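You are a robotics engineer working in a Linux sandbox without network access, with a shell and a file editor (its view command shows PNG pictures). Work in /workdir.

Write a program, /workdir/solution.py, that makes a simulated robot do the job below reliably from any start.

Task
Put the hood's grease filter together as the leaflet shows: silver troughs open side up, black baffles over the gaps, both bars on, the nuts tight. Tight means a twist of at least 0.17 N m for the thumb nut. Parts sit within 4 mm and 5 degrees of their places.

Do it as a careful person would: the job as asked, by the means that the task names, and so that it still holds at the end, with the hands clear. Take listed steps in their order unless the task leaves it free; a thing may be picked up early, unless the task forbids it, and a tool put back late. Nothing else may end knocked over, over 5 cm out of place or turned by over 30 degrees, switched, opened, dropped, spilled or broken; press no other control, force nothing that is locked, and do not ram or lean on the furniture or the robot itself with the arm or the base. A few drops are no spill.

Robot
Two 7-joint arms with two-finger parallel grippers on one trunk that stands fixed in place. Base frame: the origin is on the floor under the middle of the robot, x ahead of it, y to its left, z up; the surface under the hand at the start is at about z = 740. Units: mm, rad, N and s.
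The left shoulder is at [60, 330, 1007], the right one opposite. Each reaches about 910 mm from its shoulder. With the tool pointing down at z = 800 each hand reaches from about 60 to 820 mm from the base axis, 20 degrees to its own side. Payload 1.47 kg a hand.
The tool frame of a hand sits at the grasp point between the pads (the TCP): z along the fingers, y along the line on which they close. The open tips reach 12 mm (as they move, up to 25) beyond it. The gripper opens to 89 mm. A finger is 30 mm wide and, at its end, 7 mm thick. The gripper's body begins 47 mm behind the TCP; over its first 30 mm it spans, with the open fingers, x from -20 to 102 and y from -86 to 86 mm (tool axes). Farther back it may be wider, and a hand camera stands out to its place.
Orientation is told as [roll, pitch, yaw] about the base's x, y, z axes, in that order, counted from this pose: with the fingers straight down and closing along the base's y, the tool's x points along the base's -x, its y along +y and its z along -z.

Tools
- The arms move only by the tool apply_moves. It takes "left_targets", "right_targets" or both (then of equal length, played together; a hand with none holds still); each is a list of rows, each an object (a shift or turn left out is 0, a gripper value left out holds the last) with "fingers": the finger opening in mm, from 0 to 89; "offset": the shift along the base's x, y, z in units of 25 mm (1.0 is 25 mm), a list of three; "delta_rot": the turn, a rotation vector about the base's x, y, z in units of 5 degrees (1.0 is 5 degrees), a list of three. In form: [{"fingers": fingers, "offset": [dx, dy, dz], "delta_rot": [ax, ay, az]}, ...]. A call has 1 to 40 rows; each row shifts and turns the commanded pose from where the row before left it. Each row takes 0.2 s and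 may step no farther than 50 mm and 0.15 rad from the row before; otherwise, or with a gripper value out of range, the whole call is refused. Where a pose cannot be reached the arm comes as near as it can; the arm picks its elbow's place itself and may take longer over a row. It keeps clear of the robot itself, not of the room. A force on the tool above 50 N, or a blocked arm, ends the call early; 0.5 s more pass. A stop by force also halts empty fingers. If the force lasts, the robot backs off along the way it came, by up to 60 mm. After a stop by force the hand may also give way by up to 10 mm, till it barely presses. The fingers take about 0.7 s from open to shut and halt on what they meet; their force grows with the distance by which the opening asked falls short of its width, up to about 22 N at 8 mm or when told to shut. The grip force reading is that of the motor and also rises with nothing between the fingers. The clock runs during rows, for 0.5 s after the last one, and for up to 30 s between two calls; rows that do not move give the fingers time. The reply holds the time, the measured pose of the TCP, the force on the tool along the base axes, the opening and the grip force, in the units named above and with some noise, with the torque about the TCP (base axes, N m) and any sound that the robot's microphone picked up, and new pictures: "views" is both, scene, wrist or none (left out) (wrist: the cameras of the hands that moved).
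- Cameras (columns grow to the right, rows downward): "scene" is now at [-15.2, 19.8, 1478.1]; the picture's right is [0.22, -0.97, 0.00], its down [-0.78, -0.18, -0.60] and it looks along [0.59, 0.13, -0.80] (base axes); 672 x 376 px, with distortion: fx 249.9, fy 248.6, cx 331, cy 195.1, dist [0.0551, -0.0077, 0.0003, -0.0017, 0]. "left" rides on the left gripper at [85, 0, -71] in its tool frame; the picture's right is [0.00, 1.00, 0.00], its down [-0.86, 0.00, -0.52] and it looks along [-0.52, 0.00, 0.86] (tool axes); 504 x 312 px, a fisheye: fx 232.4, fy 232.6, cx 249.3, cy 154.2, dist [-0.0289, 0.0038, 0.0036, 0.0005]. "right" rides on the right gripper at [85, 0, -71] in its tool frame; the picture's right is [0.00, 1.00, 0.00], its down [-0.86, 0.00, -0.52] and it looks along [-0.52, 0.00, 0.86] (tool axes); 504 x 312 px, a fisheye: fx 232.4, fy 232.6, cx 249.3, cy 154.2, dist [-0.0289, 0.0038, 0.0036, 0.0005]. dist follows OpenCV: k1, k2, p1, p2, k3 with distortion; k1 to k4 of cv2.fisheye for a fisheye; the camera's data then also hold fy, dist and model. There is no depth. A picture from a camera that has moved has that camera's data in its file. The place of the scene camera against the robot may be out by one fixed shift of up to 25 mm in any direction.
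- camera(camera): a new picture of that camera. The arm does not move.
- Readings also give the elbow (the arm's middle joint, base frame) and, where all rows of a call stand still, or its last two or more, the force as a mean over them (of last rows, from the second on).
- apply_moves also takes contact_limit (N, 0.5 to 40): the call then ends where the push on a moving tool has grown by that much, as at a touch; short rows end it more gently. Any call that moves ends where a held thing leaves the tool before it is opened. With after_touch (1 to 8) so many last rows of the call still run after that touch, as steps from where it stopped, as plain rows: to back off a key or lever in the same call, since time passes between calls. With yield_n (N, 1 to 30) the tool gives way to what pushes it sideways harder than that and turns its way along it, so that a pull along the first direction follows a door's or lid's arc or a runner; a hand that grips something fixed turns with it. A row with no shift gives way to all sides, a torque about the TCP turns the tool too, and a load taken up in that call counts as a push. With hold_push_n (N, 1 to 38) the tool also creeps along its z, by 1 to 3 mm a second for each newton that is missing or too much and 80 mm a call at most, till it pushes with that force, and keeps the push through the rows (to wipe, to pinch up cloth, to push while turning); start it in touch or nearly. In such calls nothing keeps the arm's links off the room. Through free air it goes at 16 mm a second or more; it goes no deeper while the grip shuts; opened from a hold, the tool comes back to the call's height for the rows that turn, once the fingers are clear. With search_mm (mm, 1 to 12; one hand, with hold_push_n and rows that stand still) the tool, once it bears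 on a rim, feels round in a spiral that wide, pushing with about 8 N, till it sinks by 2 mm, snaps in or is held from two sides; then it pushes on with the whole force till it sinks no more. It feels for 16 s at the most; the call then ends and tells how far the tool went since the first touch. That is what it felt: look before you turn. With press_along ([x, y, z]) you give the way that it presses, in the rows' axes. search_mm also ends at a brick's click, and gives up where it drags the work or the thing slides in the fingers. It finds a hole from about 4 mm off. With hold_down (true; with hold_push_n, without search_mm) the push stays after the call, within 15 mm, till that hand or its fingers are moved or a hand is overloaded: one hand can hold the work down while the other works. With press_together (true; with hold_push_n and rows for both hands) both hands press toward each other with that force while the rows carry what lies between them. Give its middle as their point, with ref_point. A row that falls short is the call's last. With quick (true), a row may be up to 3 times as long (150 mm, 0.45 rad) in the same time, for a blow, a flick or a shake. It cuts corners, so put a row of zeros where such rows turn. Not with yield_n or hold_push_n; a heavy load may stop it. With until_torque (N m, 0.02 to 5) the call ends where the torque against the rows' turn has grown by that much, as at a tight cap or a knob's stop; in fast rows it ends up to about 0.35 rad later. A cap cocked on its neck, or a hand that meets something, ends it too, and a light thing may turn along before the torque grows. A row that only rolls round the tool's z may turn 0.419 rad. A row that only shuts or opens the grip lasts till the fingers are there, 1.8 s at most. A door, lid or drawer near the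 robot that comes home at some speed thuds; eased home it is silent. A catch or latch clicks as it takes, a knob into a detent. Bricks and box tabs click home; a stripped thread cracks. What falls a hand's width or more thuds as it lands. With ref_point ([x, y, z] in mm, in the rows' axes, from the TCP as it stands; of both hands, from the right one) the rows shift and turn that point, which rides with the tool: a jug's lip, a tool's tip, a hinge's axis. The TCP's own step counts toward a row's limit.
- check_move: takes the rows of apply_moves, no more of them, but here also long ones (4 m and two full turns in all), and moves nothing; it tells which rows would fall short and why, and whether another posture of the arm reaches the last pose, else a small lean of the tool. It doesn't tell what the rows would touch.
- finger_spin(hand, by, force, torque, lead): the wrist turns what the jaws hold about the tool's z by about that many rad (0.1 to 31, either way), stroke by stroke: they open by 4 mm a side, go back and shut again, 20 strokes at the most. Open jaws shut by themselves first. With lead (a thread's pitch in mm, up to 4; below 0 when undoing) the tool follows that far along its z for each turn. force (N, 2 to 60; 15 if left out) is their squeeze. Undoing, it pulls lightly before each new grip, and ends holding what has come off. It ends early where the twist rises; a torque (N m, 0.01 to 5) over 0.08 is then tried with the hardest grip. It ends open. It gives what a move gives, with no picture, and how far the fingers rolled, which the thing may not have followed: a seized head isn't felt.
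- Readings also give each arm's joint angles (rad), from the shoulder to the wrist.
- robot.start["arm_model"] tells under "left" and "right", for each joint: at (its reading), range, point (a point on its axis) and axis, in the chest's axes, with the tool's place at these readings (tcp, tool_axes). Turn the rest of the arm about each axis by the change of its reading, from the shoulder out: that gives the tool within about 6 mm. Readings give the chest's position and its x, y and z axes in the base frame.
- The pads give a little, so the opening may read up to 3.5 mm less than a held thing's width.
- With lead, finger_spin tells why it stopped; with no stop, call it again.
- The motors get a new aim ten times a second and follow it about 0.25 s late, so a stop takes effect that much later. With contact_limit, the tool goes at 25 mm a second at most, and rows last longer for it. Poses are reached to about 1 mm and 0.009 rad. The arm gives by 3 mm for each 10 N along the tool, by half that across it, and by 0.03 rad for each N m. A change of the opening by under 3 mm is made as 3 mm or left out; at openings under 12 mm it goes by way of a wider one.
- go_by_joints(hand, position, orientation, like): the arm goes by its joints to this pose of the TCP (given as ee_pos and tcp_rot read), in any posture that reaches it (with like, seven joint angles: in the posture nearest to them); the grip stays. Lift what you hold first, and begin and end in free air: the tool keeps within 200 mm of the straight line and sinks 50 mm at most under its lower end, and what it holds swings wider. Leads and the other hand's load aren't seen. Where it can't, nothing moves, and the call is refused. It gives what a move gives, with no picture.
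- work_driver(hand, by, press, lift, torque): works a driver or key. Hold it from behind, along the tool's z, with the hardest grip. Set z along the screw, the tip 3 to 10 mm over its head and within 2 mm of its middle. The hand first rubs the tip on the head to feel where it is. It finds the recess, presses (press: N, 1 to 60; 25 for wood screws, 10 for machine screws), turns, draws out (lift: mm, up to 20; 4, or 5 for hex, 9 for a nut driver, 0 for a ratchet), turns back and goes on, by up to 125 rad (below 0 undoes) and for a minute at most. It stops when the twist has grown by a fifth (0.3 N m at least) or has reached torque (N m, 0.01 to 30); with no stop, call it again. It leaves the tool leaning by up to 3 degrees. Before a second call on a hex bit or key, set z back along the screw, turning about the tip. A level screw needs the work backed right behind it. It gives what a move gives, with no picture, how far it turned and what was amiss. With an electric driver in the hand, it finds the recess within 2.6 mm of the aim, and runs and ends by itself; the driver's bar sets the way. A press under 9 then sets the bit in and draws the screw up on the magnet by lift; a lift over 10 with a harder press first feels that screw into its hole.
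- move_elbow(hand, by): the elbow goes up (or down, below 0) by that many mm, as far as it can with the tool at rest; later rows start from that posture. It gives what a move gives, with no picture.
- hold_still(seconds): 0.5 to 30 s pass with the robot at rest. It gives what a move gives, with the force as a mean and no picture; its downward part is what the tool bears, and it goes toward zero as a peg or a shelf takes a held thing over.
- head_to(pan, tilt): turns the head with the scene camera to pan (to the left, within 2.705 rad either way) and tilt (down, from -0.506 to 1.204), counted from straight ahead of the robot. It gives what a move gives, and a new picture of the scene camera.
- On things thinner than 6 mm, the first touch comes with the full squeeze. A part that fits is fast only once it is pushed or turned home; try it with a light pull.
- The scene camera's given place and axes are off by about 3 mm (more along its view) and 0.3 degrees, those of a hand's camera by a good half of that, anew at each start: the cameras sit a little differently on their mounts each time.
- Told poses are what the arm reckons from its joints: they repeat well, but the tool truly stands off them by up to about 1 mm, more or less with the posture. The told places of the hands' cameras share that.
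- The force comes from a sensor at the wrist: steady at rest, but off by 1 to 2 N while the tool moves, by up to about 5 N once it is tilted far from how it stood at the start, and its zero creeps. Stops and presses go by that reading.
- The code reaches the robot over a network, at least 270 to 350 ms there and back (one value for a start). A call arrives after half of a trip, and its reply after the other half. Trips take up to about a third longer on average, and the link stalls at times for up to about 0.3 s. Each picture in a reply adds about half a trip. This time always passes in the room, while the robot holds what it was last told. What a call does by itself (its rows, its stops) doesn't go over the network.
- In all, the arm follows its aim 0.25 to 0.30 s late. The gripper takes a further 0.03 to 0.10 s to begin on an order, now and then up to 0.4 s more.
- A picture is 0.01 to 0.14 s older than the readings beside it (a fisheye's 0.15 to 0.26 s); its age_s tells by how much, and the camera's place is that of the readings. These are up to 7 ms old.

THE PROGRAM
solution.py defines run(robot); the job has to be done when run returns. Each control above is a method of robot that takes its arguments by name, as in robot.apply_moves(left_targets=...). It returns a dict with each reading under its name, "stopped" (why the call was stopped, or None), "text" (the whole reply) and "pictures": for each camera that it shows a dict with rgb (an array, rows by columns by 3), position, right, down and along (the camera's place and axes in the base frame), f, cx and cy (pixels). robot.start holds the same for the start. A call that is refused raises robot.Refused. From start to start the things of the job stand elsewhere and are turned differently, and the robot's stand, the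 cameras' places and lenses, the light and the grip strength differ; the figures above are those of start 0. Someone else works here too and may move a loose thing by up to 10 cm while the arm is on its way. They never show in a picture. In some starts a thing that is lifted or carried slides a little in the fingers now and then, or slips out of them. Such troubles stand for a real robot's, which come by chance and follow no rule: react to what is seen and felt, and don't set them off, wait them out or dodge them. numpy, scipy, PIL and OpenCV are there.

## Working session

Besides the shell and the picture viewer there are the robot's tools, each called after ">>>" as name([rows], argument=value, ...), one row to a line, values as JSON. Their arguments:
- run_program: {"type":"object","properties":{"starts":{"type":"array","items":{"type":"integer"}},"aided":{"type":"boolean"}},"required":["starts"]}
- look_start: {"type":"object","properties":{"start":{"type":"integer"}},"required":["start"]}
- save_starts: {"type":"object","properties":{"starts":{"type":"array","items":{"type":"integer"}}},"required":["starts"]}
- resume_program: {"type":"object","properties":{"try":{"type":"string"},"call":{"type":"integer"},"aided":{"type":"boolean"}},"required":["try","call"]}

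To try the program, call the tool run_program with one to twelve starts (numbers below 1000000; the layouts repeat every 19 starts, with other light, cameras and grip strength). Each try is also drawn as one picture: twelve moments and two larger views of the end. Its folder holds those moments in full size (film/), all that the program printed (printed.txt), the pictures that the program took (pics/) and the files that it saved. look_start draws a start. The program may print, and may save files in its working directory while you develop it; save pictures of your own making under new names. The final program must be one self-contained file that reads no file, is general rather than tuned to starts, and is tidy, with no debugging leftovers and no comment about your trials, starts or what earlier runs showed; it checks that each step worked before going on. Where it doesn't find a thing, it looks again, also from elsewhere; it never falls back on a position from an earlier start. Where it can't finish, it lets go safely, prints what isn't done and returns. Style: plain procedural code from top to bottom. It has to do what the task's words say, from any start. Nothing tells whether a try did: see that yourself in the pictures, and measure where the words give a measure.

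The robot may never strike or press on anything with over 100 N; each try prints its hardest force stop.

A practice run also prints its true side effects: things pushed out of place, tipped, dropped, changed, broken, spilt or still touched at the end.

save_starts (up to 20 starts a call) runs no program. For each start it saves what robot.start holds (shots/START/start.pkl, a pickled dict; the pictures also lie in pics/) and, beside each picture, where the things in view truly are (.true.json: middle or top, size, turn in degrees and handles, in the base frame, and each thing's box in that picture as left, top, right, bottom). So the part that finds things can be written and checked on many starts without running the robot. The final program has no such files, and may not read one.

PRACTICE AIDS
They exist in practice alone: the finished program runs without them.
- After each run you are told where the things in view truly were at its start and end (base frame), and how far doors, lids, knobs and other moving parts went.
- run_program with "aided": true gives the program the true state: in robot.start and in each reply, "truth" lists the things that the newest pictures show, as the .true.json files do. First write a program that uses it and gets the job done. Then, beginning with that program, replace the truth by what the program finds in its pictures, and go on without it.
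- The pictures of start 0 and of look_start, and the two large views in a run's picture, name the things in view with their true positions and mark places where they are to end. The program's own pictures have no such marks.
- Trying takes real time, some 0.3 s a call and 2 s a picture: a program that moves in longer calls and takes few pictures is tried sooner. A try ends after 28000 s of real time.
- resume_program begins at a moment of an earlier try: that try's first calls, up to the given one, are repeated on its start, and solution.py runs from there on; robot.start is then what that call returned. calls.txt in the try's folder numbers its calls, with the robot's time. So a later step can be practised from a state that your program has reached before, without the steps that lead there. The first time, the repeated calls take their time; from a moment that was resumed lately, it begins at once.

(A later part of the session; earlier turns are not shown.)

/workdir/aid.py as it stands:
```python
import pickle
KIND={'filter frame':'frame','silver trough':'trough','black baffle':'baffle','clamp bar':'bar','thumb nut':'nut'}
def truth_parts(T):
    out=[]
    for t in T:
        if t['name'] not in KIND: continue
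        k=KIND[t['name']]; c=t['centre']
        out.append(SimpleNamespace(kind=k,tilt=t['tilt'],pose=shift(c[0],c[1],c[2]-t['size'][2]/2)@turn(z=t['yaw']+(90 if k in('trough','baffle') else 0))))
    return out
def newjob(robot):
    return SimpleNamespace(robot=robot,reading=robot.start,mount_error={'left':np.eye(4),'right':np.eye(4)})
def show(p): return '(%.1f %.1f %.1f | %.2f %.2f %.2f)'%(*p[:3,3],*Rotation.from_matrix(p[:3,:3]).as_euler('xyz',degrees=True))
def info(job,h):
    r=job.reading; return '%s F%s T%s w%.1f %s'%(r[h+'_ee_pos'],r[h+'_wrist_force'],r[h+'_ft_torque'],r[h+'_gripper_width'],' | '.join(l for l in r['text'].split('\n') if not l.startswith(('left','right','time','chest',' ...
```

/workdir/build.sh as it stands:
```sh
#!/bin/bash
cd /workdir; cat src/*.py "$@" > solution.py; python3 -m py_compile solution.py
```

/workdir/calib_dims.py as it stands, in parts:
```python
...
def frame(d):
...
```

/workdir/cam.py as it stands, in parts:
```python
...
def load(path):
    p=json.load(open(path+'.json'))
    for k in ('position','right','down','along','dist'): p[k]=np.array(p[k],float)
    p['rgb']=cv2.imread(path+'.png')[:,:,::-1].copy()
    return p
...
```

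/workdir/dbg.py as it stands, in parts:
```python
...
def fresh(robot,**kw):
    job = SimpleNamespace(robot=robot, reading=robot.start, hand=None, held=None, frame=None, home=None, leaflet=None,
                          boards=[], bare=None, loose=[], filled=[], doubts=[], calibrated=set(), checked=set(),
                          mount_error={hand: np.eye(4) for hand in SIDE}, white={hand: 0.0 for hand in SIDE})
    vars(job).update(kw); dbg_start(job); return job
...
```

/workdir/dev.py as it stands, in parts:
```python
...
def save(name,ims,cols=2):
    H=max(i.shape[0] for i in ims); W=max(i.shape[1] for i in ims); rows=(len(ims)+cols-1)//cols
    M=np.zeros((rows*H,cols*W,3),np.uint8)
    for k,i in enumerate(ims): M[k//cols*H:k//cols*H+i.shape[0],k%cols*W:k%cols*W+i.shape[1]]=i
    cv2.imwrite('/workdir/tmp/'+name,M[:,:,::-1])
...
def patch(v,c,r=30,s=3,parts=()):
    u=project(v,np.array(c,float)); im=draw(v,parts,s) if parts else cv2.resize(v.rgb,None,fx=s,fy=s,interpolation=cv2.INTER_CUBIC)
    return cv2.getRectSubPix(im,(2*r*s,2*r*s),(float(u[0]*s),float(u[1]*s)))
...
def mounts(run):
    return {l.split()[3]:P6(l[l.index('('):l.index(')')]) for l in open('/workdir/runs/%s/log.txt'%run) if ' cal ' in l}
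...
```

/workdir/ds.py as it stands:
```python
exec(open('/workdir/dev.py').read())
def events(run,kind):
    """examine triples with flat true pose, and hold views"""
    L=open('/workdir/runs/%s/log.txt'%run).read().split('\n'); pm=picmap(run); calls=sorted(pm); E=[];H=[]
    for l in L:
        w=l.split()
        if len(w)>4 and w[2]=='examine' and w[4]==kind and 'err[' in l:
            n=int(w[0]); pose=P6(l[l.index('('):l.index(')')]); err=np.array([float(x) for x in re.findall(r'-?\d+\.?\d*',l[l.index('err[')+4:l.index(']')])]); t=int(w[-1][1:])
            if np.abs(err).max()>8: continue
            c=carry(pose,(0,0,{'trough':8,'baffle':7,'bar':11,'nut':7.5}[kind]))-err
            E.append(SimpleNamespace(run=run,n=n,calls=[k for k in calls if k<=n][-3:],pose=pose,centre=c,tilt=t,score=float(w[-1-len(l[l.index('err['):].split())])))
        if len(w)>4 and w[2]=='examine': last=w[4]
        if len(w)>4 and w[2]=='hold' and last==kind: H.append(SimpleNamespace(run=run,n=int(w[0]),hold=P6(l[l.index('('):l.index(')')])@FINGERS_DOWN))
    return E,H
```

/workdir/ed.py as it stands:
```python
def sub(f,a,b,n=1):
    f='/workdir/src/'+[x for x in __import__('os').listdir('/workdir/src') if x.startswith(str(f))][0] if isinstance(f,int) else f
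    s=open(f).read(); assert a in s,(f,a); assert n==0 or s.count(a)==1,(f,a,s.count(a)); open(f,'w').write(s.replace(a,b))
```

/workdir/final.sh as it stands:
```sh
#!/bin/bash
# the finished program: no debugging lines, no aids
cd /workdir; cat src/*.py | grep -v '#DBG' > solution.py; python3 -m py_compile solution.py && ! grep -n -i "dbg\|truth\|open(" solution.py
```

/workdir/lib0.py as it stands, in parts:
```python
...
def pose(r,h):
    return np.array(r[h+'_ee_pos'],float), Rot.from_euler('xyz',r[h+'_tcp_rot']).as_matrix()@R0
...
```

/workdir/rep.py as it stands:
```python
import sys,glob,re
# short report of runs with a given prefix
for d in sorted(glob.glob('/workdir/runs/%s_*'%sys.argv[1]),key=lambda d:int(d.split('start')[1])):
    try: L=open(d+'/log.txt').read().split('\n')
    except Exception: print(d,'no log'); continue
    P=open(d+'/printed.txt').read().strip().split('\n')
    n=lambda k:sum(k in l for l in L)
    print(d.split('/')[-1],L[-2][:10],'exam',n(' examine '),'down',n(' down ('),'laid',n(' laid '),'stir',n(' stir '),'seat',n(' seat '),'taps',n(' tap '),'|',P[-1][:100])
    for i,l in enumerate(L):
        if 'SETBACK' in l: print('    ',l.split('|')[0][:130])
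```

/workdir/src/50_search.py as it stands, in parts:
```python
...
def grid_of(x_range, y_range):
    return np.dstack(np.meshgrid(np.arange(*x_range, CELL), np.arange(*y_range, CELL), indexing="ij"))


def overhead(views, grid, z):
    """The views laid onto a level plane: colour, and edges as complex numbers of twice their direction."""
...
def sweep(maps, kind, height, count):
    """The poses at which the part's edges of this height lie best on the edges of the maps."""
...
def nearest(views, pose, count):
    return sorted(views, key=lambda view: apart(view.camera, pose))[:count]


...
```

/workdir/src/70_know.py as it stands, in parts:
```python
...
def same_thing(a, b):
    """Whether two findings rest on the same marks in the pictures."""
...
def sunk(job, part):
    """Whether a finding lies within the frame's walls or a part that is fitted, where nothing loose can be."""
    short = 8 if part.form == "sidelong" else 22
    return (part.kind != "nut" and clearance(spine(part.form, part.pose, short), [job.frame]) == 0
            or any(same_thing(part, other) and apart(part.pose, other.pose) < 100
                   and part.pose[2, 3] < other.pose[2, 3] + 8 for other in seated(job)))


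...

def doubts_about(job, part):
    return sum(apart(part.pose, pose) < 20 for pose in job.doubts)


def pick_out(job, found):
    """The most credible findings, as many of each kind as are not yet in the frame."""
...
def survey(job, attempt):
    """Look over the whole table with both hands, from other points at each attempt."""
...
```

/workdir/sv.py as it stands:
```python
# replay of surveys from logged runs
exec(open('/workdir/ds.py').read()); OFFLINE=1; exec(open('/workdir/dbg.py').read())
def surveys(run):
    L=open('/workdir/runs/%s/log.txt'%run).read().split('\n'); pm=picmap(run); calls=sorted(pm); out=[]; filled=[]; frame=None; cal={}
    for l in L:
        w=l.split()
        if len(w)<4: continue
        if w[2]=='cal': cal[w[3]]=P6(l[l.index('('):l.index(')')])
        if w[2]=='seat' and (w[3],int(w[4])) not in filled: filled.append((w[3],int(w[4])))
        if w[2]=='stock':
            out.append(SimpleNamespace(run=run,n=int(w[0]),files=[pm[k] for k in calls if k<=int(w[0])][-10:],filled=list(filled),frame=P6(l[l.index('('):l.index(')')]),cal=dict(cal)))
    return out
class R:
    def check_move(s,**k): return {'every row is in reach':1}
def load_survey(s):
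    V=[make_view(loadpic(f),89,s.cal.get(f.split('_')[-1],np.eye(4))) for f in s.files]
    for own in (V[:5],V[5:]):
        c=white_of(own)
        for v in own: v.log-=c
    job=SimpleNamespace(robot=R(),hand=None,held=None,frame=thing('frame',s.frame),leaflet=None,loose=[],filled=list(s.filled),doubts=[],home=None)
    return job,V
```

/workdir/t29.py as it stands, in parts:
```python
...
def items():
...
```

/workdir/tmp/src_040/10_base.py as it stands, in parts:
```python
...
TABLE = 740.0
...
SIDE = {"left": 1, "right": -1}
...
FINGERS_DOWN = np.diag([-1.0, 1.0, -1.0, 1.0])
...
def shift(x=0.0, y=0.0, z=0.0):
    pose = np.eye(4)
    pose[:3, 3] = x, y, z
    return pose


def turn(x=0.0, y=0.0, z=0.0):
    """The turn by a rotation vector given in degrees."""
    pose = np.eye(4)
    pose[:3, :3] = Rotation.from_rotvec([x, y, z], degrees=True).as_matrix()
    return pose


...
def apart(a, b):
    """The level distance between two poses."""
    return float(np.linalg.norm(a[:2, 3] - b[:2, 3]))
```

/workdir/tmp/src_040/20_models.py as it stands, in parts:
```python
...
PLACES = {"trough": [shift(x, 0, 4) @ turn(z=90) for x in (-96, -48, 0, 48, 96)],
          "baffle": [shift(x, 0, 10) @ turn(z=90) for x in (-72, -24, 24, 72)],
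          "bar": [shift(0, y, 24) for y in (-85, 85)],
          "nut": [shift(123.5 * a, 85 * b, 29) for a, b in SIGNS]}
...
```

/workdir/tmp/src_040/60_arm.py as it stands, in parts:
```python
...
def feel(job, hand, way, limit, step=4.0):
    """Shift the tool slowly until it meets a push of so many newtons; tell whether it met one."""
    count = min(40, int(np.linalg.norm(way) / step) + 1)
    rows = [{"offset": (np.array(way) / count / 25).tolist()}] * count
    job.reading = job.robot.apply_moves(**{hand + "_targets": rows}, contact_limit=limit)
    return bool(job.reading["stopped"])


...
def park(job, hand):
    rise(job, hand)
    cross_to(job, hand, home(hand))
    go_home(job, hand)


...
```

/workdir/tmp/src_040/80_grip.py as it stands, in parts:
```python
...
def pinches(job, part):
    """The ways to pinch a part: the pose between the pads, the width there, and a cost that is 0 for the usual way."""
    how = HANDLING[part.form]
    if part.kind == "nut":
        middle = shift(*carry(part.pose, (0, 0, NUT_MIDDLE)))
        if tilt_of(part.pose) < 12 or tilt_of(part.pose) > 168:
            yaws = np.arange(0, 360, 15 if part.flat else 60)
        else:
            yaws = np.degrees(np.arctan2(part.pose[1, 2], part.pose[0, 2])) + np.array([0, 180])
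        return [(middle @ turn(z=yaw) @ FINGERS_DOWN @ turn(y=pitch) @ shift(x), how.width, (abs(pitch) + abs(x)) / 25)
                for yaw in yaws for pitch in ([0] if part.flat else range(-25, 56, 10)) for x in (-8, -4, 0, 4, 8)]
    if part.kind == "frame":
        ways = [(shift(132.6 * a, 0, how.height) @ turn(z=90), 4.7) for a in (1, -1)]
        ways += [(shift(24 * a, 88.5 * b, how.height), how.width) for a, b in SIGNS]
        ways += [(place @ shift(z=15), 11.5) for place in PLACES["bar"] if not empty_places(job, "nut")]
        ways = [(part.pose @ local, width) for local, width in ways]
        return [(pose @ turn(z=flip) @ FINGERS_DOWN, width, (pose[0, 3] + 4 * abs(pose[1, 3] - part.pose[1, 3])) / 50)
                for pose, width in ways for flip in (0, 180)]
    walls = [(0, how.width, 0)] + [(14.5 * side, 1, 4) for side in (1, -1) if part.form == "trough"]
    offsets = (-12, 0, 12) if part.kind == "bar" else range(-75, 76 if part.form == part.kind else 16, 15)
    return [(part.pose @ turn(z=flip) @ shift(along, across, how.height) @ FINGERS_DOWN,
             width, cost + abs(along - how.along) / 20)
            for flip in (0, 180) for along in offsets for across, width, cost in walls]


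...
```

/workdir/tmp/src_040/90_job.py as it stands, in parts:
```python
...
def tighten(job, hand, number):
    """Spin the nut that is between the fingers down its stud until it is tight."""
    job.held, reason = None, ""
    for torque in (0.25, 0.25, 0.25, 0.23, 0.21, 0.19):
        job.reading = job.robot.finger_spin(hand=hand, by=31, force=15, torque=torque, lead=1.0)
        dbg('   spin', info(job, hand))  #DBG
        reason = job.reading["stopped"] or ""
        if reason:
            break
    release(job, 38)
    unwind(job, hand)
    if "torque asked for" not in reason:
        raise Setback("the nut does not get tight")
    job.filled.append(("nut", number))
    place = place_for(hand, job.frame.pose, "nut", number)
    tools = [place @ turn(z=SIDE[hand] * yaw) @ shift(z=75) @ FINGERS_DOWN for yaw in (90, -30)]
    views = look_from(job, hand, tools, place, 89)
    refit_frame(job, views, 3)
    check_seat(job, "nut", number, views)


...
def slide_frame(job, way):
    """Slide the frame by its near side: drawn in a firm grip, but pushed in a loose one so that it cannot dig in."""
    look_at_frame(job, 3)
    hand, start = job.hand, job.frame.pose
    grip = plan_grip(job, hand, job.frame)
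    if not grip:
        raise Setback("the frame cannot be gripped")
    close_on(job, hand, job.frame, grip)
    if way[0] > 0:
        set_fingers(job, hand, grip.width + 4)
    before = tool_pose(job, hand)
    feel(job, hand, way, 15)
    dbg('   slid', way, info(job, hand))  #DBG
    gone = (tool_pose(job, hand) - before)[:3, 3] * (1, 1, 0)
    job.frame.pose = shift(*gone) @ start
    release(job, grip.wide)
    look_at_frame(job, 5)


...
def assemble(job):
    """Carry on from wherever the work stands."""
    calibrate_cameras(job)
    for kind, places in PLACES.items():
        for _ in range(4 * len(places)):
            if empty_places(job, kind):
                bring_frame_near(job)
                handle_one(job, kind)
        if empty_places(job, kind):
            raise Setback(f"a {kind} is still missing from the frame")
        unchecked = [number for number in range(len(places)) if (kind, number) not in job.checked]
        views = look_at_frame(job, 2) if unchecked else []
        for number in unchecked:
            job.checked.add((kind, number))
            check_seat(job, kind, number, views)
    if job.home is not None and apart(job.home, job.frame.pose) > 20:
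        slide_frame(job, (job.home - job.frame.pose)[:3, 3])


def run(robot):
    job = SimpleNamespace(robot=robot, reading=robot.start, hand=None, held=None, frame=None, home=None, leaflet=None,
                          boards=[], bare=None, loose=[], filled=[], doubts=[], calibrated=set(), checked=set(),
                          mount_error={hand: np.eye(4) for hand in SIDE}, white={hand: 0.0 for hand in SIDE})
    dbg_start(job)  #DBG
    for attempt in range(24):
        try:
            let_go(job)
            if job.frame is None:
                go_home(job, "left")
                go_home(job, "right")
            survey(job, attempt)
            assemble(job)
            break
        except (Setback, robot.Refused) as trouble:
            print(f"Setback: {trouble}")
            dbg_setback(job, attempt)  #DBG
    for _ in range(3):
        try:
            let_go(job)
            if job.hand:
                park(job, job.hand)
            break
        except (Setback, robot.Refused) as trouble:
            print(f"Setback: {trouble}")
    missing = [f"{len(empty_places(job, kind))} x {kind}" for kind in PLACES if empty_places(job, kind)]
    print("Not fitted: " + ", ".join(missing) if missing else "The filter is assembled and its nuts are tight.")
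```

```bash
cd /workdir; cat > t39.py <<'E'
exec(open('sv.py').read())
D={}
for f in sys.argv[1:]: D.update(pickle.load(open(f,'rb')))
for (run,n),d in D.items():
    res=[]
    for use in (0,1):
        job=SimpleNamespace(frame=d['frame'],filled=d['filled'],loose=[],doubts=[],boards=d['boards'])
        pick_out(job,[p for p in d['found'] if use or p.form!='sidelong']); res.append(job.loose)
    f=lambda p:'%s%s(%d,%d,%d|%.2f)'%(p.kind[:3],'S'*(p.form=='sidelong'),*p.pose[:3,3],p.score)
    a=[f(p) for p in res[0] if not any(p is q for q in res[1])]; b=[f(p) for p in res[1] if not any(p is q for q in res[0])]
    rest=[p for p in d['found'] if p.form=='sidelong' and not sunk(job,p) and not any(same_thing(p,o) for o in job.loose)]
    print(run[-3:],n,'min %.2f'%min([p.score for p in res[1] if p.kind in('trough','baffle')],default=0),'best unused',f(max(rest,key=lambda p:p.score)) if rest else '',*(['OUT',a,'IN',b] if a or b else []))
E
python3 t39.py tmp/c1.pkl tmp/c2.pkl
```

```text
400 24 min 0.83 best unused troS(485,242,745|0.40)
400 361 min 0.00 best unused troS(664,55,758|0.34)
400 402 min 0.00 best unused troS(571,116,739|0.15)
400 443 min 0.00 best unused troS(793,-95,753|0.11)
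400 654 min 0.00 best unused troS(563,-160,751|0.01)
400 694 min 0.00 best unused troS(680,145,745|0.07)
401 24 min 0.82 best unused troS(641,-268,759|0.26)
401 168 min 0.67 best unused troS(625,0,752|0.21)
401 283 min 0.66 best unused troS(618,-2,753|0.27)
401 312 min 0.78 best unused troS(532,40,755|0.38)
401 417 min 0.85 best unused troS(597,124,757|0.32)
401 525 min 0.71 best unused troS(581,123,749|0.33)
401 565 min 0.75 best unused troS(518,40,753|0.37)
401 799 min 0.00 best unused troS(290,290,755|0.20)
402 24 min 0.73 best unused troS(804,-163,765|0.26)
402 309 min 0.97 best unused troS(580,210,736|0.39)
402 464 min 0.00 best unused troS(590,75,752|0.30)
403 24 min 0.52 best unused troS(605,311,757|0.27)
403 169 min 0.53 best unused troS(616,42,756|0.44) OUT ['tro(665,53,761|0.50)'] IN ['troS(576,23,755|0.53)']
403 200 min 0.56 best unused troS(569,37,756|0.39)
403 339 min 0.76 best unused troS(564,-353,752|0.00)
403 647 min 0.00 best unused troS(655,75,759|0.16)
403 689 min 0.00 best unused troS(666,71,759|0.28)
404 24 min 0.73 best unused troS(645,-170,738|0.00)
404 148 min 0.74 best unused troS(578,154,754|0.51)
404 229 min 0.81 best unused troS(573,156,756|0.48)
404 269 min 0.55 best unused troS(863,-113,738|0.31) OUT ['tro(575,115,761|0.66)'] IN ['troS(694,238,748|0.55)']
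404 300 min 0.53 best unused troS(593,108,759|0.55) OUT ['tro(580,162,766|0.67)'] IN ['troS(695,239,747|0.53)']
404 331 min 0.64 best unused troS(556,155,758|0.42) OUT ['tro(573,163,761|0.64)'] IN ['troS(696,240,746|0.64)']
405 24 min 0.83 best unused troS(586,176,742|0.31)
405 244 min 1.05 best unused troS(610,64,731|0.35)
405 414 min 0.00 best unused troS(568,175,744|0.19)
405 484 min 0.00 best unused troS(559,193,741|0.16)
405 547 min 0.00 best unused troS(595,180,750|0.34)
405 588 min 0.00 best unused troS(591,-66,758|0.19)
405 629 min 0.00 best unused troS(562,193,741|0.20)
406 24 min 0.77 best unused troS(716,-224,740|0.00)
406 144 min 0.78 best unused troS(660,89,759|0.14)
406 568 min 0.00 best unused troS(693,215,737|0.05)
406 629 min 0.00 best unused troS(665,36,761|0.22)
407 24 min 0.65 best unused troS(606,-240,754|0.20)
407 95 min 0.54 best unused troS(771,-239,755|0.21)
407 180 min 0.70 best unused troS(604,-230,755|0.30)
407 313 min 0.62 best unused troS(560,37,755|0.46)
407 372 min 0.77 best unused troS(562,46,755|0.51)
407 466 min 0.75 best unused troS(712,-223,745|0.00)
```

```bash
cd /workdir; grep -A1 "stock" runs/040_start403/log.txt | head -12; cat > t40.py <<'E'
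exec(open('sv.py').read())
D=pickle.load(open('tmp/c1.pkl','rb'))
for n in (24,169,200):
    d=D['040_start403',n]
    print(n,[('%s %s %.2f'%(p.form,show(p.pose),p.score)) for p in d['found'] if apart(p.pose,shift(797,376))<25])
s=surveys('040_start403')[1]; job,V=load_survey(s); c=(797,376,750)
ims=[patch(v,c,90,2) for v in nearest(V,shift(*c),4)]
grid = grid_of((150, 1000), (-680, 760))
maps = [overhead(V, grid, TABLE + height) for height in (5, 14, 23, 32, 41)]
for m in maps[1:3]:
    ims.append(cv2.resize((np.clip(abs(m.edges),0,1)*255).astype(np.uint8)[240:420,440:620],None,fx=2,fy=2)[...,None].repeat(3,2))
save('a.png',ims,3)
for merit,pose in sweep(maps[1:],'baffle',14,200):
    if apart(pose,shift(*c))<30: print('%.2f'%merit,show(pose))
print([round(m,2) for m,p in sweep(maps[1:],'baffle',14,60)][-1])
E
python3 t40.py
```

```text
  24    41 stock frame (630.0 40.2 740.0 | -0.00 0.00 9.37) 1.11 ['1.11', '0.75', '0.73'] leaflet [800.  40.] 0.94 3
  24    41     trough (505,319,747|0.87) (624,318,745|0.86) (568,319,745|0.78) (746,317,745|0.75) (797,376,741|0.52)
--
 169   287 stock frame (553.0 28.7 740.0 | 0.00 -0.00 10.01) 1.37 ['1.37', '0.86', '0.66'] leaflet [800.  40.] 0.94 3
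 169   287     trough (652,315,747|0.88) (665,53,761|0.50)
--
 200   348 stock frame (553.2 29.2 740.0 | -0.00 0.00 10.17) 1.38 ['1.38', '0.88', '0.85'] leaflet [800.  40.] 0.94 3
 200   348     trough (653,316,744|0.84) (794,376,741|0.56)
--
 339   572 stock frame (552.7 28.6 740.0 | 0.00 -0.00 9.99) 1.26 ['1.26', '0.81', '0.77'] leaflet [800.  40.] 0.94 3
 339   572     trough 
--
24 ['trough (797.2 376.2 741.2 | -6.48 -0.01 90.46) 0.52', 'sidelong (791.6 376.2 738.4 | 0.24 -0.08 90.31) 0.25']
169 ['sidelong (790.0 352.9 739.8 | 0.17 2.74 89.67) 0.27', 'sidelong (775.7 368.9 737.0 | 0.10 2.36 90.23) 0.00']
200 ['trough (794.5 376.5 741.9 | -8.47 0.01 91.09) 0.56', 'sidelong (789.7 370.4 737.2 | 0.53 -1.09 91.91) 0.36']
0.48 (802.0 374.0 740.0 | 0.00 0.00 92.00)
0.48
```

View /workdir/tmp/a.png

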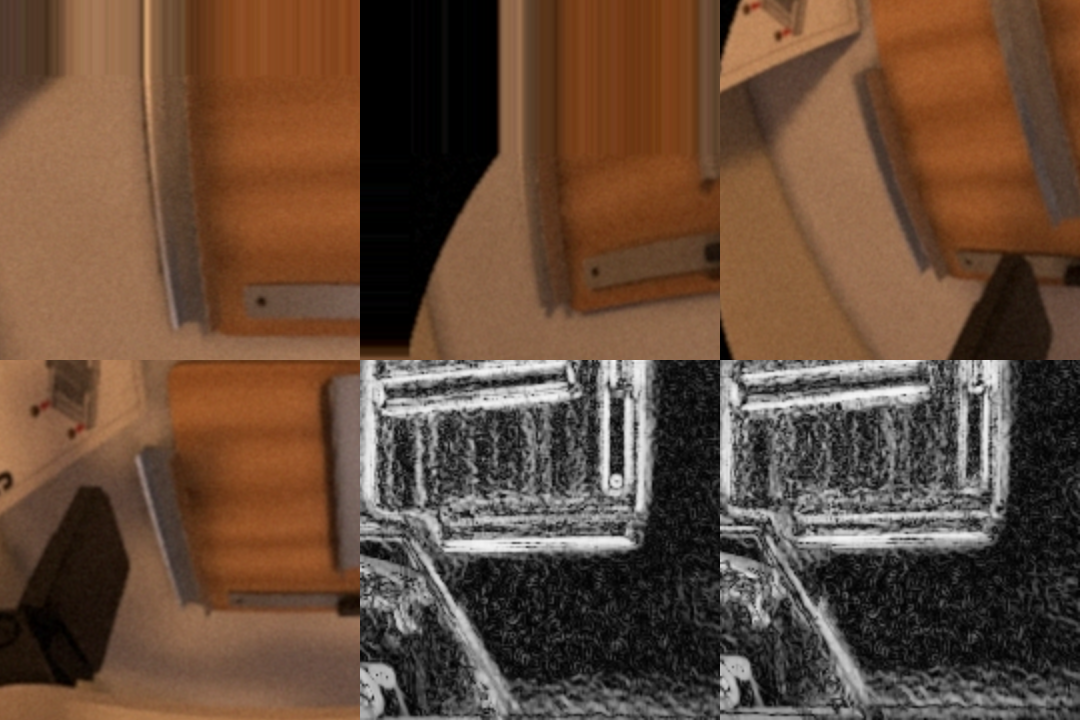

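```bash
cd /workdir; python3 - <<'E'
from ed import sub
sub(50,'sweep(maps[1:], "baffle", 14, 60)','sweep(maps[1:], "baffle", 14, 100)')
E
tail -14 runs/040_start401/log.txt | cut -c1-260; grep -h "slid" runs/035*/log.txt runs/039*/log.txt runs/040*/log.txt | cut -c1-170; grep -B12 -A3 "does not get tight" runs/040_start401/log.txt | cut -c1-330
```

```text
 884  2316    frame (563.6 21.9 740.1 | 0.00 0.00 162.71) 0.80 
 884  2316    seat nut 3 (0.1 -0.1 1.0 | 0.64 0.72 0.00) 0.80
 888  2322    frame (564.4 20.8 739.9 | -0.00 -0.00 162.78) 0.84 
 888  2322    seat nut 0 (-0.1 -0.1 0.0 | -0.55 1.06 -0.01) 0.84
 888  2322    seat nut 1 (0.5 0.2 -0.4 | -0.11 2.43 -0.00) 0.91
 888  2322    seat nut 2 (0.0 0.6 -0.9 | -0.72 0.24 -0.00) 0.78
 888  2322    seat nut 3 (0.2 -0.4 -0.2 | -0.46 -0.52 0.00) 0.86
 892  2327    frame (564.4 20.7 739.8 | -0.00 0.00 162.84) 0.84 
 893  2327    grip w5/11 room 2.9 shallow 0.0 exact 0 cost 7.5
 895  2331    near (437.7 59.9 775.7 | 0.00 0.00 72.84) seen 0.81 1.3
 897  2334    aim 0.7 (-0.2 -0.3 0.2 | -0.29 0.00 -0.27)
 899  2338    shut [437.0, 60.2, 774.7] F[-4.2, -0.2, -0.1] T[0.07, -0.18, -0.04] w4.8 
 901  2341    slid [ 9.28572797e+01 -1.07652585e+01 -2.55069554e-03] [441.7, 59.0, 775.0] F[0.0, -0.9, 0.2] T[0.2, -0.26, -0.02] w8.4 stopped in row 4 (left hand): the force on the tool changed by as much as was asked; the commanded pose now lies on the row's 
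 907  2351    frame (571.4 19.2 739.9 | -0.00 0.00 162.60) 0.81 
  49   100    slid [-15.   0.   0.] [505.8, 106.6, 776.5] F[1.5, 0.4, -0.3] T[-0.12, -0.12, 0.19] w21.8 
  50   104    slid [-94.47958006   9.93020401   0.        ] [434.8, 58.5, 775.0] F[1.7, 0.1, 0.0] T[-0.38, 0.1, -0.02] w4.8 
 594  1606    slid [ 9.84650486e+01 -1.18773073e+01 -3.12316273e-04] [524.6, 46.3, 775.3] F[-5.2, 2.5, 2.1] T[-0.18, 0.16, -0.07] w8.7 
  51   104    slid [-88.63269777 -15.62833599   0.        ] [499.8, 88.6, 776.6] F[1.5, 0.4, 0.8] T[0.19, -0.05, 0.15] w22.1 
 634  1780    slid [ 9.45452658e+01  1.57826507e+01 -5.58506158e-03] [592.1, 82.1, 796.8] F[-4.8, -0.1, 2.1] T[-0.14, 0.04, -0.02] w16.1 
  51   108    slid [-73.86058148 -13.02361333   0.        ] [423.1, 4.4, 775.3] F[1.5, -0.4, 0.2] T[0.42, 0.09, 0.12] w4.9 
  51   106    slid [-50.   0.   0.] [439.2, -14.4, 775.1] F[0.4, 0.5, 0.6] T[0.04, -0.07, 0.03] w4.7 
 717  1860    slid [5.42317115e+01 8.61216431e+00 7.65613576e-04] [485.9, -17.4, 775.7] F[-5.6, -0.4, 2.4] T[0.0, 0.12, 0.01] w9.0 
  51   105    slid [-35.   0.   0.] [446.1, 27.4, 775.3] F[1.5, 0.4, 0.5] T[-0.13, -0.09, 0.08] w4.8 
 716  1914    slid [3.93416517e+01 3.45083058e+00 4.96270917e-04] [479.2, 26.7, 775.1] F[-3.9, 0.0, -0.1] T[-0.06, 0.07, -0.07] w8.7 
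  51   103    slid [-44.31634889   7.814168     0.        ] [524.9, 72.6, 775.5] F[1.5, 0.6, 0.1] T[-0.05, -0.23, 0.13] w21.9 
  51   112    slid [-38.45046784  11.02549423   0.        ] [515.2, 175.8, 776.5] F[1.6, -0.3, 0.2] T[-0.18, -0.2, 0.04] w22.0 
 822  1709    slid [-10.   0.   0.] [595.1, 283.2, 775.2] F[4.1, -0.5, -0.4] T[0.08, -0.05, 0.57] w5.2 
  50   102    slid [-15.   0.   0.] [506.9, 105.3, 776.1] F[0.4, 1.4, 0.2] T[0.04, -0.01, 0.16] w22.1 
  49   106    slid [-88.63269777 -15.62833599   0.        ] [501.9, 89.7, 776.4] F[2.3, 0.8, 0.5] T[0.0, -0.05, 0.15] w22.1 
 817  2097    slid [8.81831096e+01 1.24149967e+01 8.12717892e-04] [595.5, 80.1, 796.9] F[-5.3, 0.7, 1.1] T[-0.08, -0.08, -0.02] w16.1 
 158   331    slid [-20.   0.   0.] [431.5, -11.5, 774.8] F[1.2, -0.1, 0.5] T[-0.01, -0.01, -0.03] w4.7 
 194   413    slid [-40.   0.   0.] [419.0, 43.7, 775.1] F[2.4, 0.6, 0.3] T[-0.07, 0.01, 0.08] w5.0 
1032  2522    slid [ 3.82067766e+01  1.05938488e+01 -2.39224680e-03] [456.1, 42.2, 774.5] F[-3.7, 0.5, 0.6] T[-0.03, 0.07, -0.09] w8.2 
  50    94    slid [-20.   0.   0.] [429.8, -11.1, 774.7] F[2.0, -0.8, 0.3] T[0.02, 0.0, -0.01] w4.9 
 786  2099    slid [2.11939923e+01 5.69856800e-01 2.80079483e-03] [446.8, -10.0, 773.6] F[-4.1, 1.1, -0.2] T[-0.09, 0.08, 0.0] w8.7 
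  49   103    slid [-93.55673654  16.49657688   0.        ] [436.5, 65.1, 774.5] F[1.4, -0.8, 0.1] T[0.08, -0.04, 0.05] w4.8 
 324   603    slid [-10.   0.   0.] [433.2, 61.0, 775.5] F[3.1, -0.6, 0.0] T[0.21, -0.03, 0.16] w5.2 
 901  2341    slid [ 9.28572797e+01 -1.07652585e+01 -2.55069554e-03] [441.7, 59.0, 775.0] F[0.0, -0.9, 0.2] T[0.2, -0.26, -0.02] w8.4 stopped in row 4 (left hand): the fo
  51   108    slid [-88.63269777 -15.62833599   0.        ] [501.6, 87.6, 775.8] F[0.9, 1.2, 0.5] T[0.06, -0.18, 0.05] w21.9 
 696  1934    slid [9.17869939e+01 1.74192943e+01 2.73580961e-03] [594.0, 78.3, 797.0] F[-6.0, -2.1, 1.1] T[0.19, -0.03, -0.01] w16.5 
  51   104    slid [-73.86058148 -13.02361333   0.        ] [423.8, 5.5, 775.1] F[1.6, -0.1, 0.2] T[0.0, -0.01, -0.04] w4.7 
 884  2131    slid [ 7.83864441e+01  1.10964863e+01 -3.08429006e-03] [493.9, 19.9, 774.9] F[-5.9, -0.9, 1.6] T[-0.03, 0.08, 0.02] w9.0 
  51    98    slid [-34.46827136  -6.07768622   0.        ] [423.1, 37.6, 775.3] F[1.0, 1.2, 0.9] T[-0.06, -0.04, 0.09] w4.8 
 688  1805    slid [ 3.36091897e+01  9.85033371e+00 -1.34059137e-03] [454.5, 40.8, 774.7] F[-4.9, -1.2, 1.3] T[0.07, 0.17, -0.05] w8.8 
 751  1709    near (538.0 -276.2 777.9 | 0.00 0.00 -60.00) seen 0.87 0.6
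 754  1712    aim 0.4 (0.2 0.9 0.5 | 0.17 -0.29 -0.41)
 756  1717    shut [538.3, -276.0, 777.6] F[1.2, -0.1, 0.6] T[0.04, 0.15, 0.03] w24.8 
 761  1731    hold (-0.2 -0.0 29.9 | -0.01 -0.08 0.00) 0.80
 761  1731    frame (561.3 20.2 739.8 | -0.00 0.00 163.35) 0.70 
 764  1735    aim 0.4 (0.7 0.5 -0.2 | -0.10 0.15 0.10)
 765  1737    tap [0. 3.] 778.0 True [1.5, 0.1, 0.8] -0.4
 769  1742    aim 0.4 (0.0 -0.0 0.4 | -0.10 0.09 0.22)
 770  1744    tap [0. 0.] 774.9 True [1.0, -0.1, 0.0] -0.4
 771  1807    spin [467.4, 136.8, 802.0] F[1.0, 0.1, -0.4] T[0.01, 0.12, 0.03] w37.9 fingers rolled: 19.548 | strokes: 7
 772  1868    spin [468.4, 137.0, 800.0] F[1.2, 0.0, 0.4] T[0.01, 0.15, 0.04] w37.9 fingers rolled: 15.708 | strokes: 6
 773  1904    spin [468.0, 137.1, 800.1] F[1.0, 0.0, 0.1] T[0.01, 0.11, 0.04] w37.7 fingers rolled: 4.224 | strokes: 4 | stopped: it turns too hard, or the strokes slip, at about 0.21 N m
 776  1911 SETBACK the nut does not get tight | [467.3, 137.3, 824.2] F[1.2, 0.1, 0.1] T[0.01, 0.15, 0.06] w37.7 
 776  1911    truth []
 799  1948 stock frame (563.2 20.8 740.0 | 0.00 0.00 162.85) 0.88 ['0.88', '0.75', '0.67'] leaflet [855. -12.] 0.96 2
 799  1948     trough 
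```

```bash
cd /workdir; python3 - <<'E'
from ed import sub
import re,glob
sub(70,'''def doubts_about(job, part):
    return sum(apart(part.pose, pose) < 20 for pose in job.doubts)
''','''def doubts_about(job, pose):
    """How often a step has gone wrong at this spot."""
    return sum(apart(pose, other) < 20 for other in job.doubts)
''')
for f in glob.glob('src/*.py'):
    s=open(f).read(); open(f,'w').write(s.replace('doubts_about(job, part)','doubts_about(job, part.pose)'))
sub(80,'''        return [(pose @ turn(z=flip) @ FINGERS_DOWN, width, (pose[0, 3] + 4 * abs(pose[1, 3] - part.pose[1, 3])) / 50)
                for pose, width in ways for flip in (0, 180)]
''','''        return [(pose @ turn(z=flip) @ FINGERS_DOWN, width,
                 (pose[0, 3] + 4 * abs(pose[1, 3] - part.pose[1, 3])) / 50 + 8 * doubts_about(job, pose))
                for pose, width in ways for flip in (0, 180)]
''')
sub(90,'''    feel(job, hand, way, 15)
''','''    if feel(job, hand, way, 15):
        job.doubts.append(before)
''')
sub(90,'''        if reason:
            break
''','''        if reason and "turns too hard" not in reason:
            break
''')
sub(90,'''    if job.home is not None and apart(job.home, job.frame.pose) > 20:
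        slide_frame(job, (job.home - job.frame.pose)[:3, 3])
''','''    for _ in range(3):
        if job.home is not None and apart(job.home, job.frame.pose) > 20:
            slide_frame(job, (job.home - job.frame.pose)[:3, 3])
''')
sub(90,'''else "The filter is assembled and its nuts are tight.")
''','''else "The filter is assembled and its nuts are tight.")
    if job.home is not None and apart(job.home, job.frame.pose) > 20:
        print(f"The frame stands {apart(job.home, job.frame.pose):.0f} mm from where it was found.")
''')
E
grep -n "doubts_about" src/*.py | cut -c1-170; sed -n 236,252p runs/040_start404/calls.txt | cut -c1-150; grep -n "DROPPED\|SETBACK" runs/040_start404/log.txt | head -5 | cut -c1-120;  sed -n 884,892p runs/040_start401/calls.txt | cut -c1-150; grep "stock frame" runs/040_start401/log.txt | head -1
```

```text
src/70_know.py:44:def doubts_about(job, pose):
src/70_know.py:53:        return part.score - 0.25 * crossed - 0.6 * sunk(job, part) - 0.15 * doubts_about(job, part.pose)
src/70_know.py:189:    if part.score < 0.57 - 0.04 * doubts_about(job, part.pose) or sunk(job, part):
src/80_grip.py:42:                 (pose[0, 3] + 4 * abs(pose[1, 3] - part.pose[1, 3])) / 50 + 8 * doubts_about(job, pose))
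src/90_job.py:176:                   key=lambda part: apart(shoulder(hand_for(job, part)), part.pose) + 300 * doubts_about(job, part.pose)
236 428.1 s apply_moves
237 428.5 s camera
238 431.1 s check_move
239 432.6 s apply_moves
240 432.9 s camera
241 434.5 s apply_moves
242 435.5 s apply_moves
243 438.2 s apply_moves
244 439.9 s apply_moves
245 441.6 s apply_moves
246 444.0 s apply_moves
247 445.5 s apply_moves
248 448.9 s apply_moves
249 449.2 s camera
250 451.7 s apply_moves
251 452.0 s camera
252 455.2 s apply_moves
49: 125   228 DROPPED trough 9 13
50: 125   228 SETBACK dropped | [608.2, 63.0, 823.3] F[-0.5, 0.1, -0.3] T[-0.02, -0.04, 0.0] w55.1 
82: 206   371 DROPPED trough 1 14
83: 206   371 SETBACK dropped | [702.0, 252.3, 824.3] F[-0.4, -0.1, -0.1] T[-0.02, -0.05, 0.01] w55.1 
96: 246   444 DROPPED trough 4 13
884 2315.9 s camera
885 2319.8 s apply_moves
886 2320.1 s camera
887 2322.2 s apply_moves
888 2322.5 s camera
889 2324.6 s apply_moves
890 2324.9 s camera
891 2326.9 s apply_moves
892 2327.2 s camera
  24    39 stock frame (656.2 8.8 740.0 | -0.00 0.00 163.22) 1.12 ['1.12', '0.79', '0.67'] leaflet [855. -12.] 0.96 2
```

```bash
cd /workdir; cat > exp21.py <<'E'
real_run=run
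def run(robot):
    global MAXSET
    MAXSET=12
    if robot.start['time']<2000: return real_run(robot)
    job=fresh(robot,filled=[(k,n) for k in PLACES for n in range(len(PLACES[k]))],home=shift(656.2,8.8,740)@turn(z=163.22))
    job.checked=set(job.filled); job.hand='left'
    survey(job,0); assemble(job); park(job,job.hand); print(show(job.frame.pose))
E
./build.sh aid.py dbg.py exp21.py
```

```text
(no output)
```

>>> resume_program(try="040_start401", call=888)

```text
start 401: the program crashed; ended at 2384 s after 28 calls; force stops 0; side effects: none; picture: runs/041_start401/film.png
truly, at the start (base frame, mm): filter frame middle [655.0, 10.0, 759.0], turned 163.0 degrees; silver trough middle [525.0, 279.0, 756.0], turned -1.0 degrees; silver trough middle [585.0, 278.0, 756.0], turned -1.0 degrees; silver trough middle [645.0, 278.0, 756.0], turned -1.0 degrees; silver trough middle [705.0, 277.0, 756.0], turned -1.0 degrees; silver trough middle [765.0, 276.0, 756.0], turned -1.0 degrees; black baffle middle [602.0, -258.0, 755.0], turned 1.0 degrees; black baffle middle [662.0, -257.0, 755.0], turned 1.0 degrees; black baffle middle [736.0, -235.0, 755.0], turned -177.0 degrees; black baffle middle [782.0, -254.0, 755.0], turned 1.0 degrees; clamp bar middle [728.0, 405.0, 759.0], turned 176.0 degrees; clamp bar middle [522.0, -387.0, 759.0], turned 0.0 degrees; thumb nut middle [546.0, -171.0, 755.0], turned -15.0 degrees; thumb nut middle [507.0, -165.0, 755.0], turned -149.0 degrees; thumb nut middle [507.0, -228.0, 755.0], turned -93.0 degrees; thumb nut middle [539.0, -276.0, 755.0], turned -32.0 degrees
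truly, at the end (base frame, mm): filter frame middle [562.0, 21.0, 759.0], turned 163.0 degrees; silver trough middle [654.0, -7.0, 752.0], turned -17.0 degrees; silver trough middle [608.0, 6.0, 752.0], turned -17.0 degrees; silver trough middle [562.0, 20.0, 752.0], turned -17.0 degrees; silver trough middle [517.0, 34.0, 752.0], turned 163.0 degrees; silver trough middle [470.0, 48.0, 752.0], turned -17.0 degrees; black baffle middle [633.0, 0.0, 757.0], turned -17.0 degrees; black baffle middle [587.0, 14.0, 757.0], turned -17.0 degrees; black baffle middle [541.0, 27.0, 757.0], turned 163.0 degrees; black baffle middle [495.0, 41.0, 757.0], turned -17.0 degrees; clamp bar middle [587.0, 101.0, 775.0], turned 163.0 degrees; clamp bar middle [538.0, -61.0, 775.0], turned -17.0 degrees; thumb nut middle [705.0, 66.0, 777.0], turned -37.0 degrees; thumb nut middle [420.0, -25.0, 777.0], turned -50.0 degrees; thumb nut middle [655.0, -96.0, 777.0], turned 6.0 degrees; thumb nut middle [469.0, 138.0, 777.0], turned -86.0 degrees
Traceback (most recent call last):
  File "solution.py", line 1778, in run
    survey(job,0); assemble(job); park(job,job.hand); print(show(job.frame.pose))
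                   ~~~~~~~~^^^^^
  File "solution.py", line 1652, in assemble
    calibrate_cameras(job)
    ~~~~~~~~~~~~~~~~~^^^^^
  File "solution.py", line 996, in calibrate_cameras
    raise Setback("the frame is not where it was seen")
<run_path>.Setback: the frame is not where it was seen
```

>>> resume_program(try="040_start404", call=246)

```text
start 404: the program ran to its end; ended at 2134 s after 591 calls; force stops 0; side effects: none; picture: runs/042_start404/film.png
truly, at the start (base frame, mm): filter frame middle [572.0, 91.0, 759.0], turned -90.0 degrees; silver trough middle [486.0, 375.0, 756.0], turned -3.0 degrees; silver trough middle [546.0, 372.0, 756.0], turned -3.0 degrees; silver trough middle [606.0, 368.0, 756.0], turned -3.0 degrees; silver trough middle [665.0, 365.0, 756.0], turned -3.0 degrees; silver trough middle [742.0, 372.0, 756.0], turned -10.0 degrees; black baffle middle [552.0, -172.0, 755.0], turned -3.0 degrees; black baffle middle [611.0, -175.0, 755.0], turned -3.0 degrees; black baffle middle [671.0, -179.0, 755.0], turned -3.0 degrees; black baffle middle [731.0, -182.0, 755.0], turned -3.0 degrees; clamp bar middle [619.0, 506.0, 759.0], turned -3.0 degrees; clamp bar middle [609.0, -313.0, 759.0], turned -3.0 degrees; thumb nut middle [447.0, -75.0, 752.0], turned -98.0 degrees; thumb nut middle [462.0, -142.0, 755.0], turned -8.0 degrees; thumb nut middle [490.0, -198.0, 755.0], turned -93.0 degrees; thumb nut middle [509.0, -96.0, 755.0], turned 141.0 degrees
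truly, at the end (base frame, mm): filter frame middle [574.0, 82.0, 759.0], turned -90.0 degrees; silver trough middle [574.0, 178.0, 752.0], turned 90.0 degrees; silver trough middle [574.0, 35.0, 752.0], turned 90.0 degrees; silver trough middle [574.0, 82.0, 752.0], turned 90.0 degrees; silver trough middle [573.0, 130.0, 752.0], turned 90.0 degrees; silver trough middle [574.0, -14.0, 752.0], turned 90.0 degrees; black baffle middle [574.0, 10.0, 757.0], turned -90.0 degrees; black baffle middle [574.0, 58.0, 757.0], turned -90.0 degrees; black baffle middle [574.0, 106.0, 757.0], turned -90.0 degrees; black baffle middle [574.0, 154.0, 757.0], turned 90.0 degrees; clamp bar middle [658.0, 82.0, 775.0], turned -90.0 degrees; clamp bar middle [488.0, 82.0, 775.0], turned 90.0 degrees; thumb nut middle [658.0, 206.0, 777.0], turned -175.0 degrees; thumb nut middle [659.0, -40.0, 777.0], turned 27.0 degrees; thumb nut middle [489.0, -41.0, 777.0], turned -13.0 degrees; thumb nut middle [488.0, 205.0, 777.0], turned -137.0 degrees
The filter is assembled and its nuts are tight.
```

```bash
cd /workdir; grep " cal " runs/040_start401/log.txt | cut -c1-100; python3 - <<'E'
exec(open('dev.py').read())
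m=mounts('040_start401')
s=open('exp21.py').read().replace("job.hand='left'","job.hand='left'; job.calibrated=set(SIDE); job.mount_error={h:np.array(v) for h,v in %r.items()}"%{h:v.round(5).tolist() for h,v in m.items()})
open('exp21.py','w').write(s)
E
./build.sh aid.py dbg.py exp21.py; python3 rep.py 042; grep -n "FORM\|taken" runs/042_start404/log.txt | cut -c1-150
```

```text
  30    60 cal right (-1.0 0.6 -2.1 | -0.04 -0.09 -0.04) (654.6 9.5 740.0 | 0.00 0.01 163.48) [0.74 
  38    81 cal left (-0.1 1.0 0.7 | -0.17 0.01 0.00) (657.3 10.0 740.0 | 0.00 0.03 163.06) [0.83 0.8
042_start404  588  2128 exam 20 down 5 laid 10 stir 4 seat 29 taps 8 | The filter is assembled and its nuts are tight.
54: 143   691 examine left trough (697.1 240.8 747.2 | -4.26 -3.66 124.48) 0.77  FORM sidelong
59: 157   725    taken [440.1, -13.6, 954.0] F[0.1, -0.4, -0.2] T[0.29, 0.01, 0.04] w30.0  [495.0, 16.3, 956.0] F[-0.1, 0.2, -0.9] T[-0.24, 0.02, 0.01
62: 178   772 examine left trough (396.1 85.9 739.7 | 3.37 1.24 -90.32) 0.69  FORM baffle
67: 194   806    taken [440.4, -19.3, 940.0] F[-0.1, 0.1, -0.3] T[0.08, -0.01, 0.02] w30.0  [495.2, 20.8, 939.8] F[-0.5, -0.1, 0.0] T[0.09, 0.15, 0.07
```

>>> resume_program(try="040_start401", call=888)

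```text
start 401: the program ran to its end; ended at 2417 s after 44 calls; force stops 0; side effects: none; picture: runs/043_start401/film.png
truly, at the start (base frame, mm): filter frame middle [655.0, 10.0, 759.0], turned 163.0 degrees; silver trough middle [525.0, 279.0, 756.0], turned -1.0 degrees; silver trough middle [585.0, 278.0, 756.0], turned -1.0 degrees; silver trough middle [645.0, 278.0, 756.0], turned -1.0 degrees; silver trough middle [705.0, 277.0, 756.0], turned -1.0 degrees; silver trough middle [765.0, 276.0, 756.0], turned -1.0 degrees; black baffle middle [602.0, -258.0, 755.0], turned 1.0 degrees; black baffle middle [662.0, -257.0, 755.0], turned 1.0 degrees; black baffle middle [736.0, -235.0, 755.0], turned -177.0 degrees; black baffle middle [782.0, -254.0, 755.0], turned 1.0 degrees; clamp bar middle [728.0, 405.0, 759.0], turned 176.0 degrees; clamp bar middle [522.0, -387.0, 759.0], turned 0.0 degrees; thumb nut middle [546.0, -171.0, 755.0], turned -15.0 degrees; thumb nut middle [507.0, -165.0, 755.0], turned -149.0 degrees; thumb nut middle [507.0, -228.0, 755.0], turned -93.0 degrees; thumb nut middle [539.0, -276.0, 755.0], turned -32.0 degrees
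truly, at the end (base frame, mm): filter frame middle [645.0, 5.0, 759.0], turned 162.0 degrees; silver trough middle [737.0, -25.0, 752.0], turned -18.0 degrees; silver trough middle [691.0, -10.0, 752.0], turned -18.0 degrees; silver trough middle [645.0, 4.0, 752.0], turned -18.0 degrees; silver trough middle [599.0, 19.0, 752.0], turned 162.0 degrees; silver trough middle [554.0, 33.0, 752.0], turned -18.0 degrees; black baffle middle [714.0, -17.0, 757.0], turned -18.0 degrees; black baffle middle [669.0, -3.0, 757.0], turned -18.0 degrees; black baffle middle [624.0, 11.0, 757.0], turned 162.0 degrees; black baffle middle [578.0, 26.0, 757.0], turned -18.0 degrees; clamp bar middle [671.0, 85.0, 775.0], turned 162.0 degrees; clamp bar middle [620.0, -77.0, 775.0], turned -18.0 degrees; thumb nut middle [788.0, 49.0, 777.0], turned -38.0 degrees; thumb nut middle [502.0, -39.0, 777.0], turned -51.0 degrees; thumb nut middle [737.0, -113.0, 777.0], turned 5.0 degrees; thumb nut middle [554.0, 123.0, 777.0], turned -87.0 degrees
(645.0 4.6 740.0 | 0.00 0.00 162.43)
```

```bash
cd /workdir; grep "slid\|grip" runs/043_start401/log.txt | cut -c1-220; sed -n 54,72p runs/042_start404/log.txt | cut -c1-170
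```

```text
  27  2380    grip w5/11 room 2.9 shallow 0.0 exact 0 cost 7.4
  36  2400    slid [ 9.01268021e+01 -1.20055191e+01 -7.51015250e-09] [521.8, 48.9, 774.9] F[-3.8, 0.8, 1.2] T[-0.01, 0.31, -0.04] w9.2 
 143   691 examine left trough (697.1 240.8 747.2 | -4.26 -3.66 124.48) 0.77  FORM sidelong
 144   691    grip w14/23 room 4.5 shallow 0.0 exact 0 cost -6.7
 146   696    near (704.6 224.9 783.8 | -4.26 -3.66 124.48) seen 0.84 0.4
 147   698    aim 1 (-0.2 -0.1 0.0 | -0.08 -0.07 -0.14)
 149   702    shut [705.0, 224.3, 784.3] F[-0.7, -0.3, 0.5] T[-0.04, -0.09, 0.02] w15.6 
 157   725    taken [440.1, -13.6, 954.0] F[0.1, -0.4, -0.2] T[0.29, 0.01, 0.04] w30.0  [495.0, 16.3, 956.0] F[-0.1, 0.2, -0.9] T[-0.24, 0.02, 0.01] w15.6 
 168   756    down (394.8 124.6 765.3 | 0.00 0.00 -90.00) above 3.8 True
 178   772    forms ['trough 0.61 738', 'baffle 0.69 739', 'sidelong 0.38 723']
 178   772 examine left trough (396.1 85.9 739.7 | 3.37 1.24 -90.32) 0.69  FORM baffle
 179   772    grip w31/44 room 5.0 shallow 0.0 exact 1 cost -10.5
 181   776    near (395.2 71.1 767.6 | 0.00 -0.00 89.70) seen 0.86 0.7
 184   780    aim 0.4 (-0.0 0.8 0.1 | 0.00 -0.11 0.20)
 186   785    shut [395.4, 71.5, 767.3] F[-0.4, -0.3, 0.2] T[-0.1, -0.08, 0.04] w30.0 
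 194   806    taken [440.4, -19.3, 940.0] F[-0.1, 0.1, -0.3] T[0.08, -0.01, 0.02] w30.0  [495.2, 20.8, 939.8] F[-0.5, -0.1, 0.0] T[0.09, 0.15, 0.07] w30.0 
 205   839    down (394.8 124.6 765.3 | 0.00 0.00 -90.00) above 4.2 True
 215   855    forms ['trough 0.83 739', 'baffle 0.72 738', 'sidelong 0.49 714']
 215   855 examine left trough (395.5 83.5 739.7 | -2.57 0.30 -89.78) 0.77  
 216   855    grip w30/43 room 5.0 shallow 0.0 exact 1 cost -10.5
 218   860    near (395.9 68.5 767.7 | 0.00 -0.00 90.21) seen 0.86 0.3
```

```bash
cd /workdir; ./final.sh; awk 'length>120{print FILENAME": "FNR": "length}' solution.py; grep -n "#" solution.py | grep -v "# ------"; python3 -m pyflakes solution.py 2>&1 | head; wc -l solution.py
```

```text
1090:# The width between the pads, the height of the pinch on the part, how far the fingertips reach past
1091:# it at best and at least, the pinch's offset along the part, and the height from which it is lowered.
1385:            view.faint = 0.05  # its black handle lies in the hand's shadow, where grain looks like faint edges
python3.13: No module named pyflakes
1666 solution.py
```

```bash
cd /workdir; python3 - <<'E'
import ast,re,builtins,symtable
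src=open('solution.py').read(); t=ast.parse(src)
top=set()
for n in t.body:
    if isinstance(n,(ast.FunctionDef,ast.ClassDef)): top.add(n.name)
    elif isinstance(n,ast.Assign):
        for x in n.targets: top|={y.id for y in ast.walk(x) if isinstance(y,ast.Name)}
    elif isinstance(n,(ast.Import,ast.ImportFrom)): top|={a.asname or a.name for a in n.names}
used={n.id for n in ast.walk(t) if isinstance(n,ast.Name) and isinstance(n.ctx,ast.Load)}
print('unused top',top-used)
def walk(st):
    for s in st.get_symbols():
        if st.get_type()!='module' and s.is_global() and s.get_name() not in top and not hasattr(builtins,s.get_name()): print('undefined',st.get_name(),s.get_name())
    for c in st.get_children(): walk(c)
walk(symtable.symtable(src,'s','exec'))
for f in t.body:
    if isinstance(f,ast.FunctionDef):
        st={n.id for n in ast.walk(f) if isinstance(n,ast.Name) and isinstance(n.ctx,ast.Store)}|{a.arg for a in f.args.args}
        ld={n.id for n in ast.walk(f) if isinstance(n,ast.Name) and isinstance(n.ctx,ast.Load)}
        if st-ld-{'_'}: print('unused local',f.name,st-ld)
E
md5sum solution.py; rm -rf tmp/src_044; cp -r src tmp/src_044; cp solution.py tmp/solution_044.py
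```

```text
unused top {'run'}
7ddc9cb46b7a5931cee13e99f9743c3b  solution.py
```

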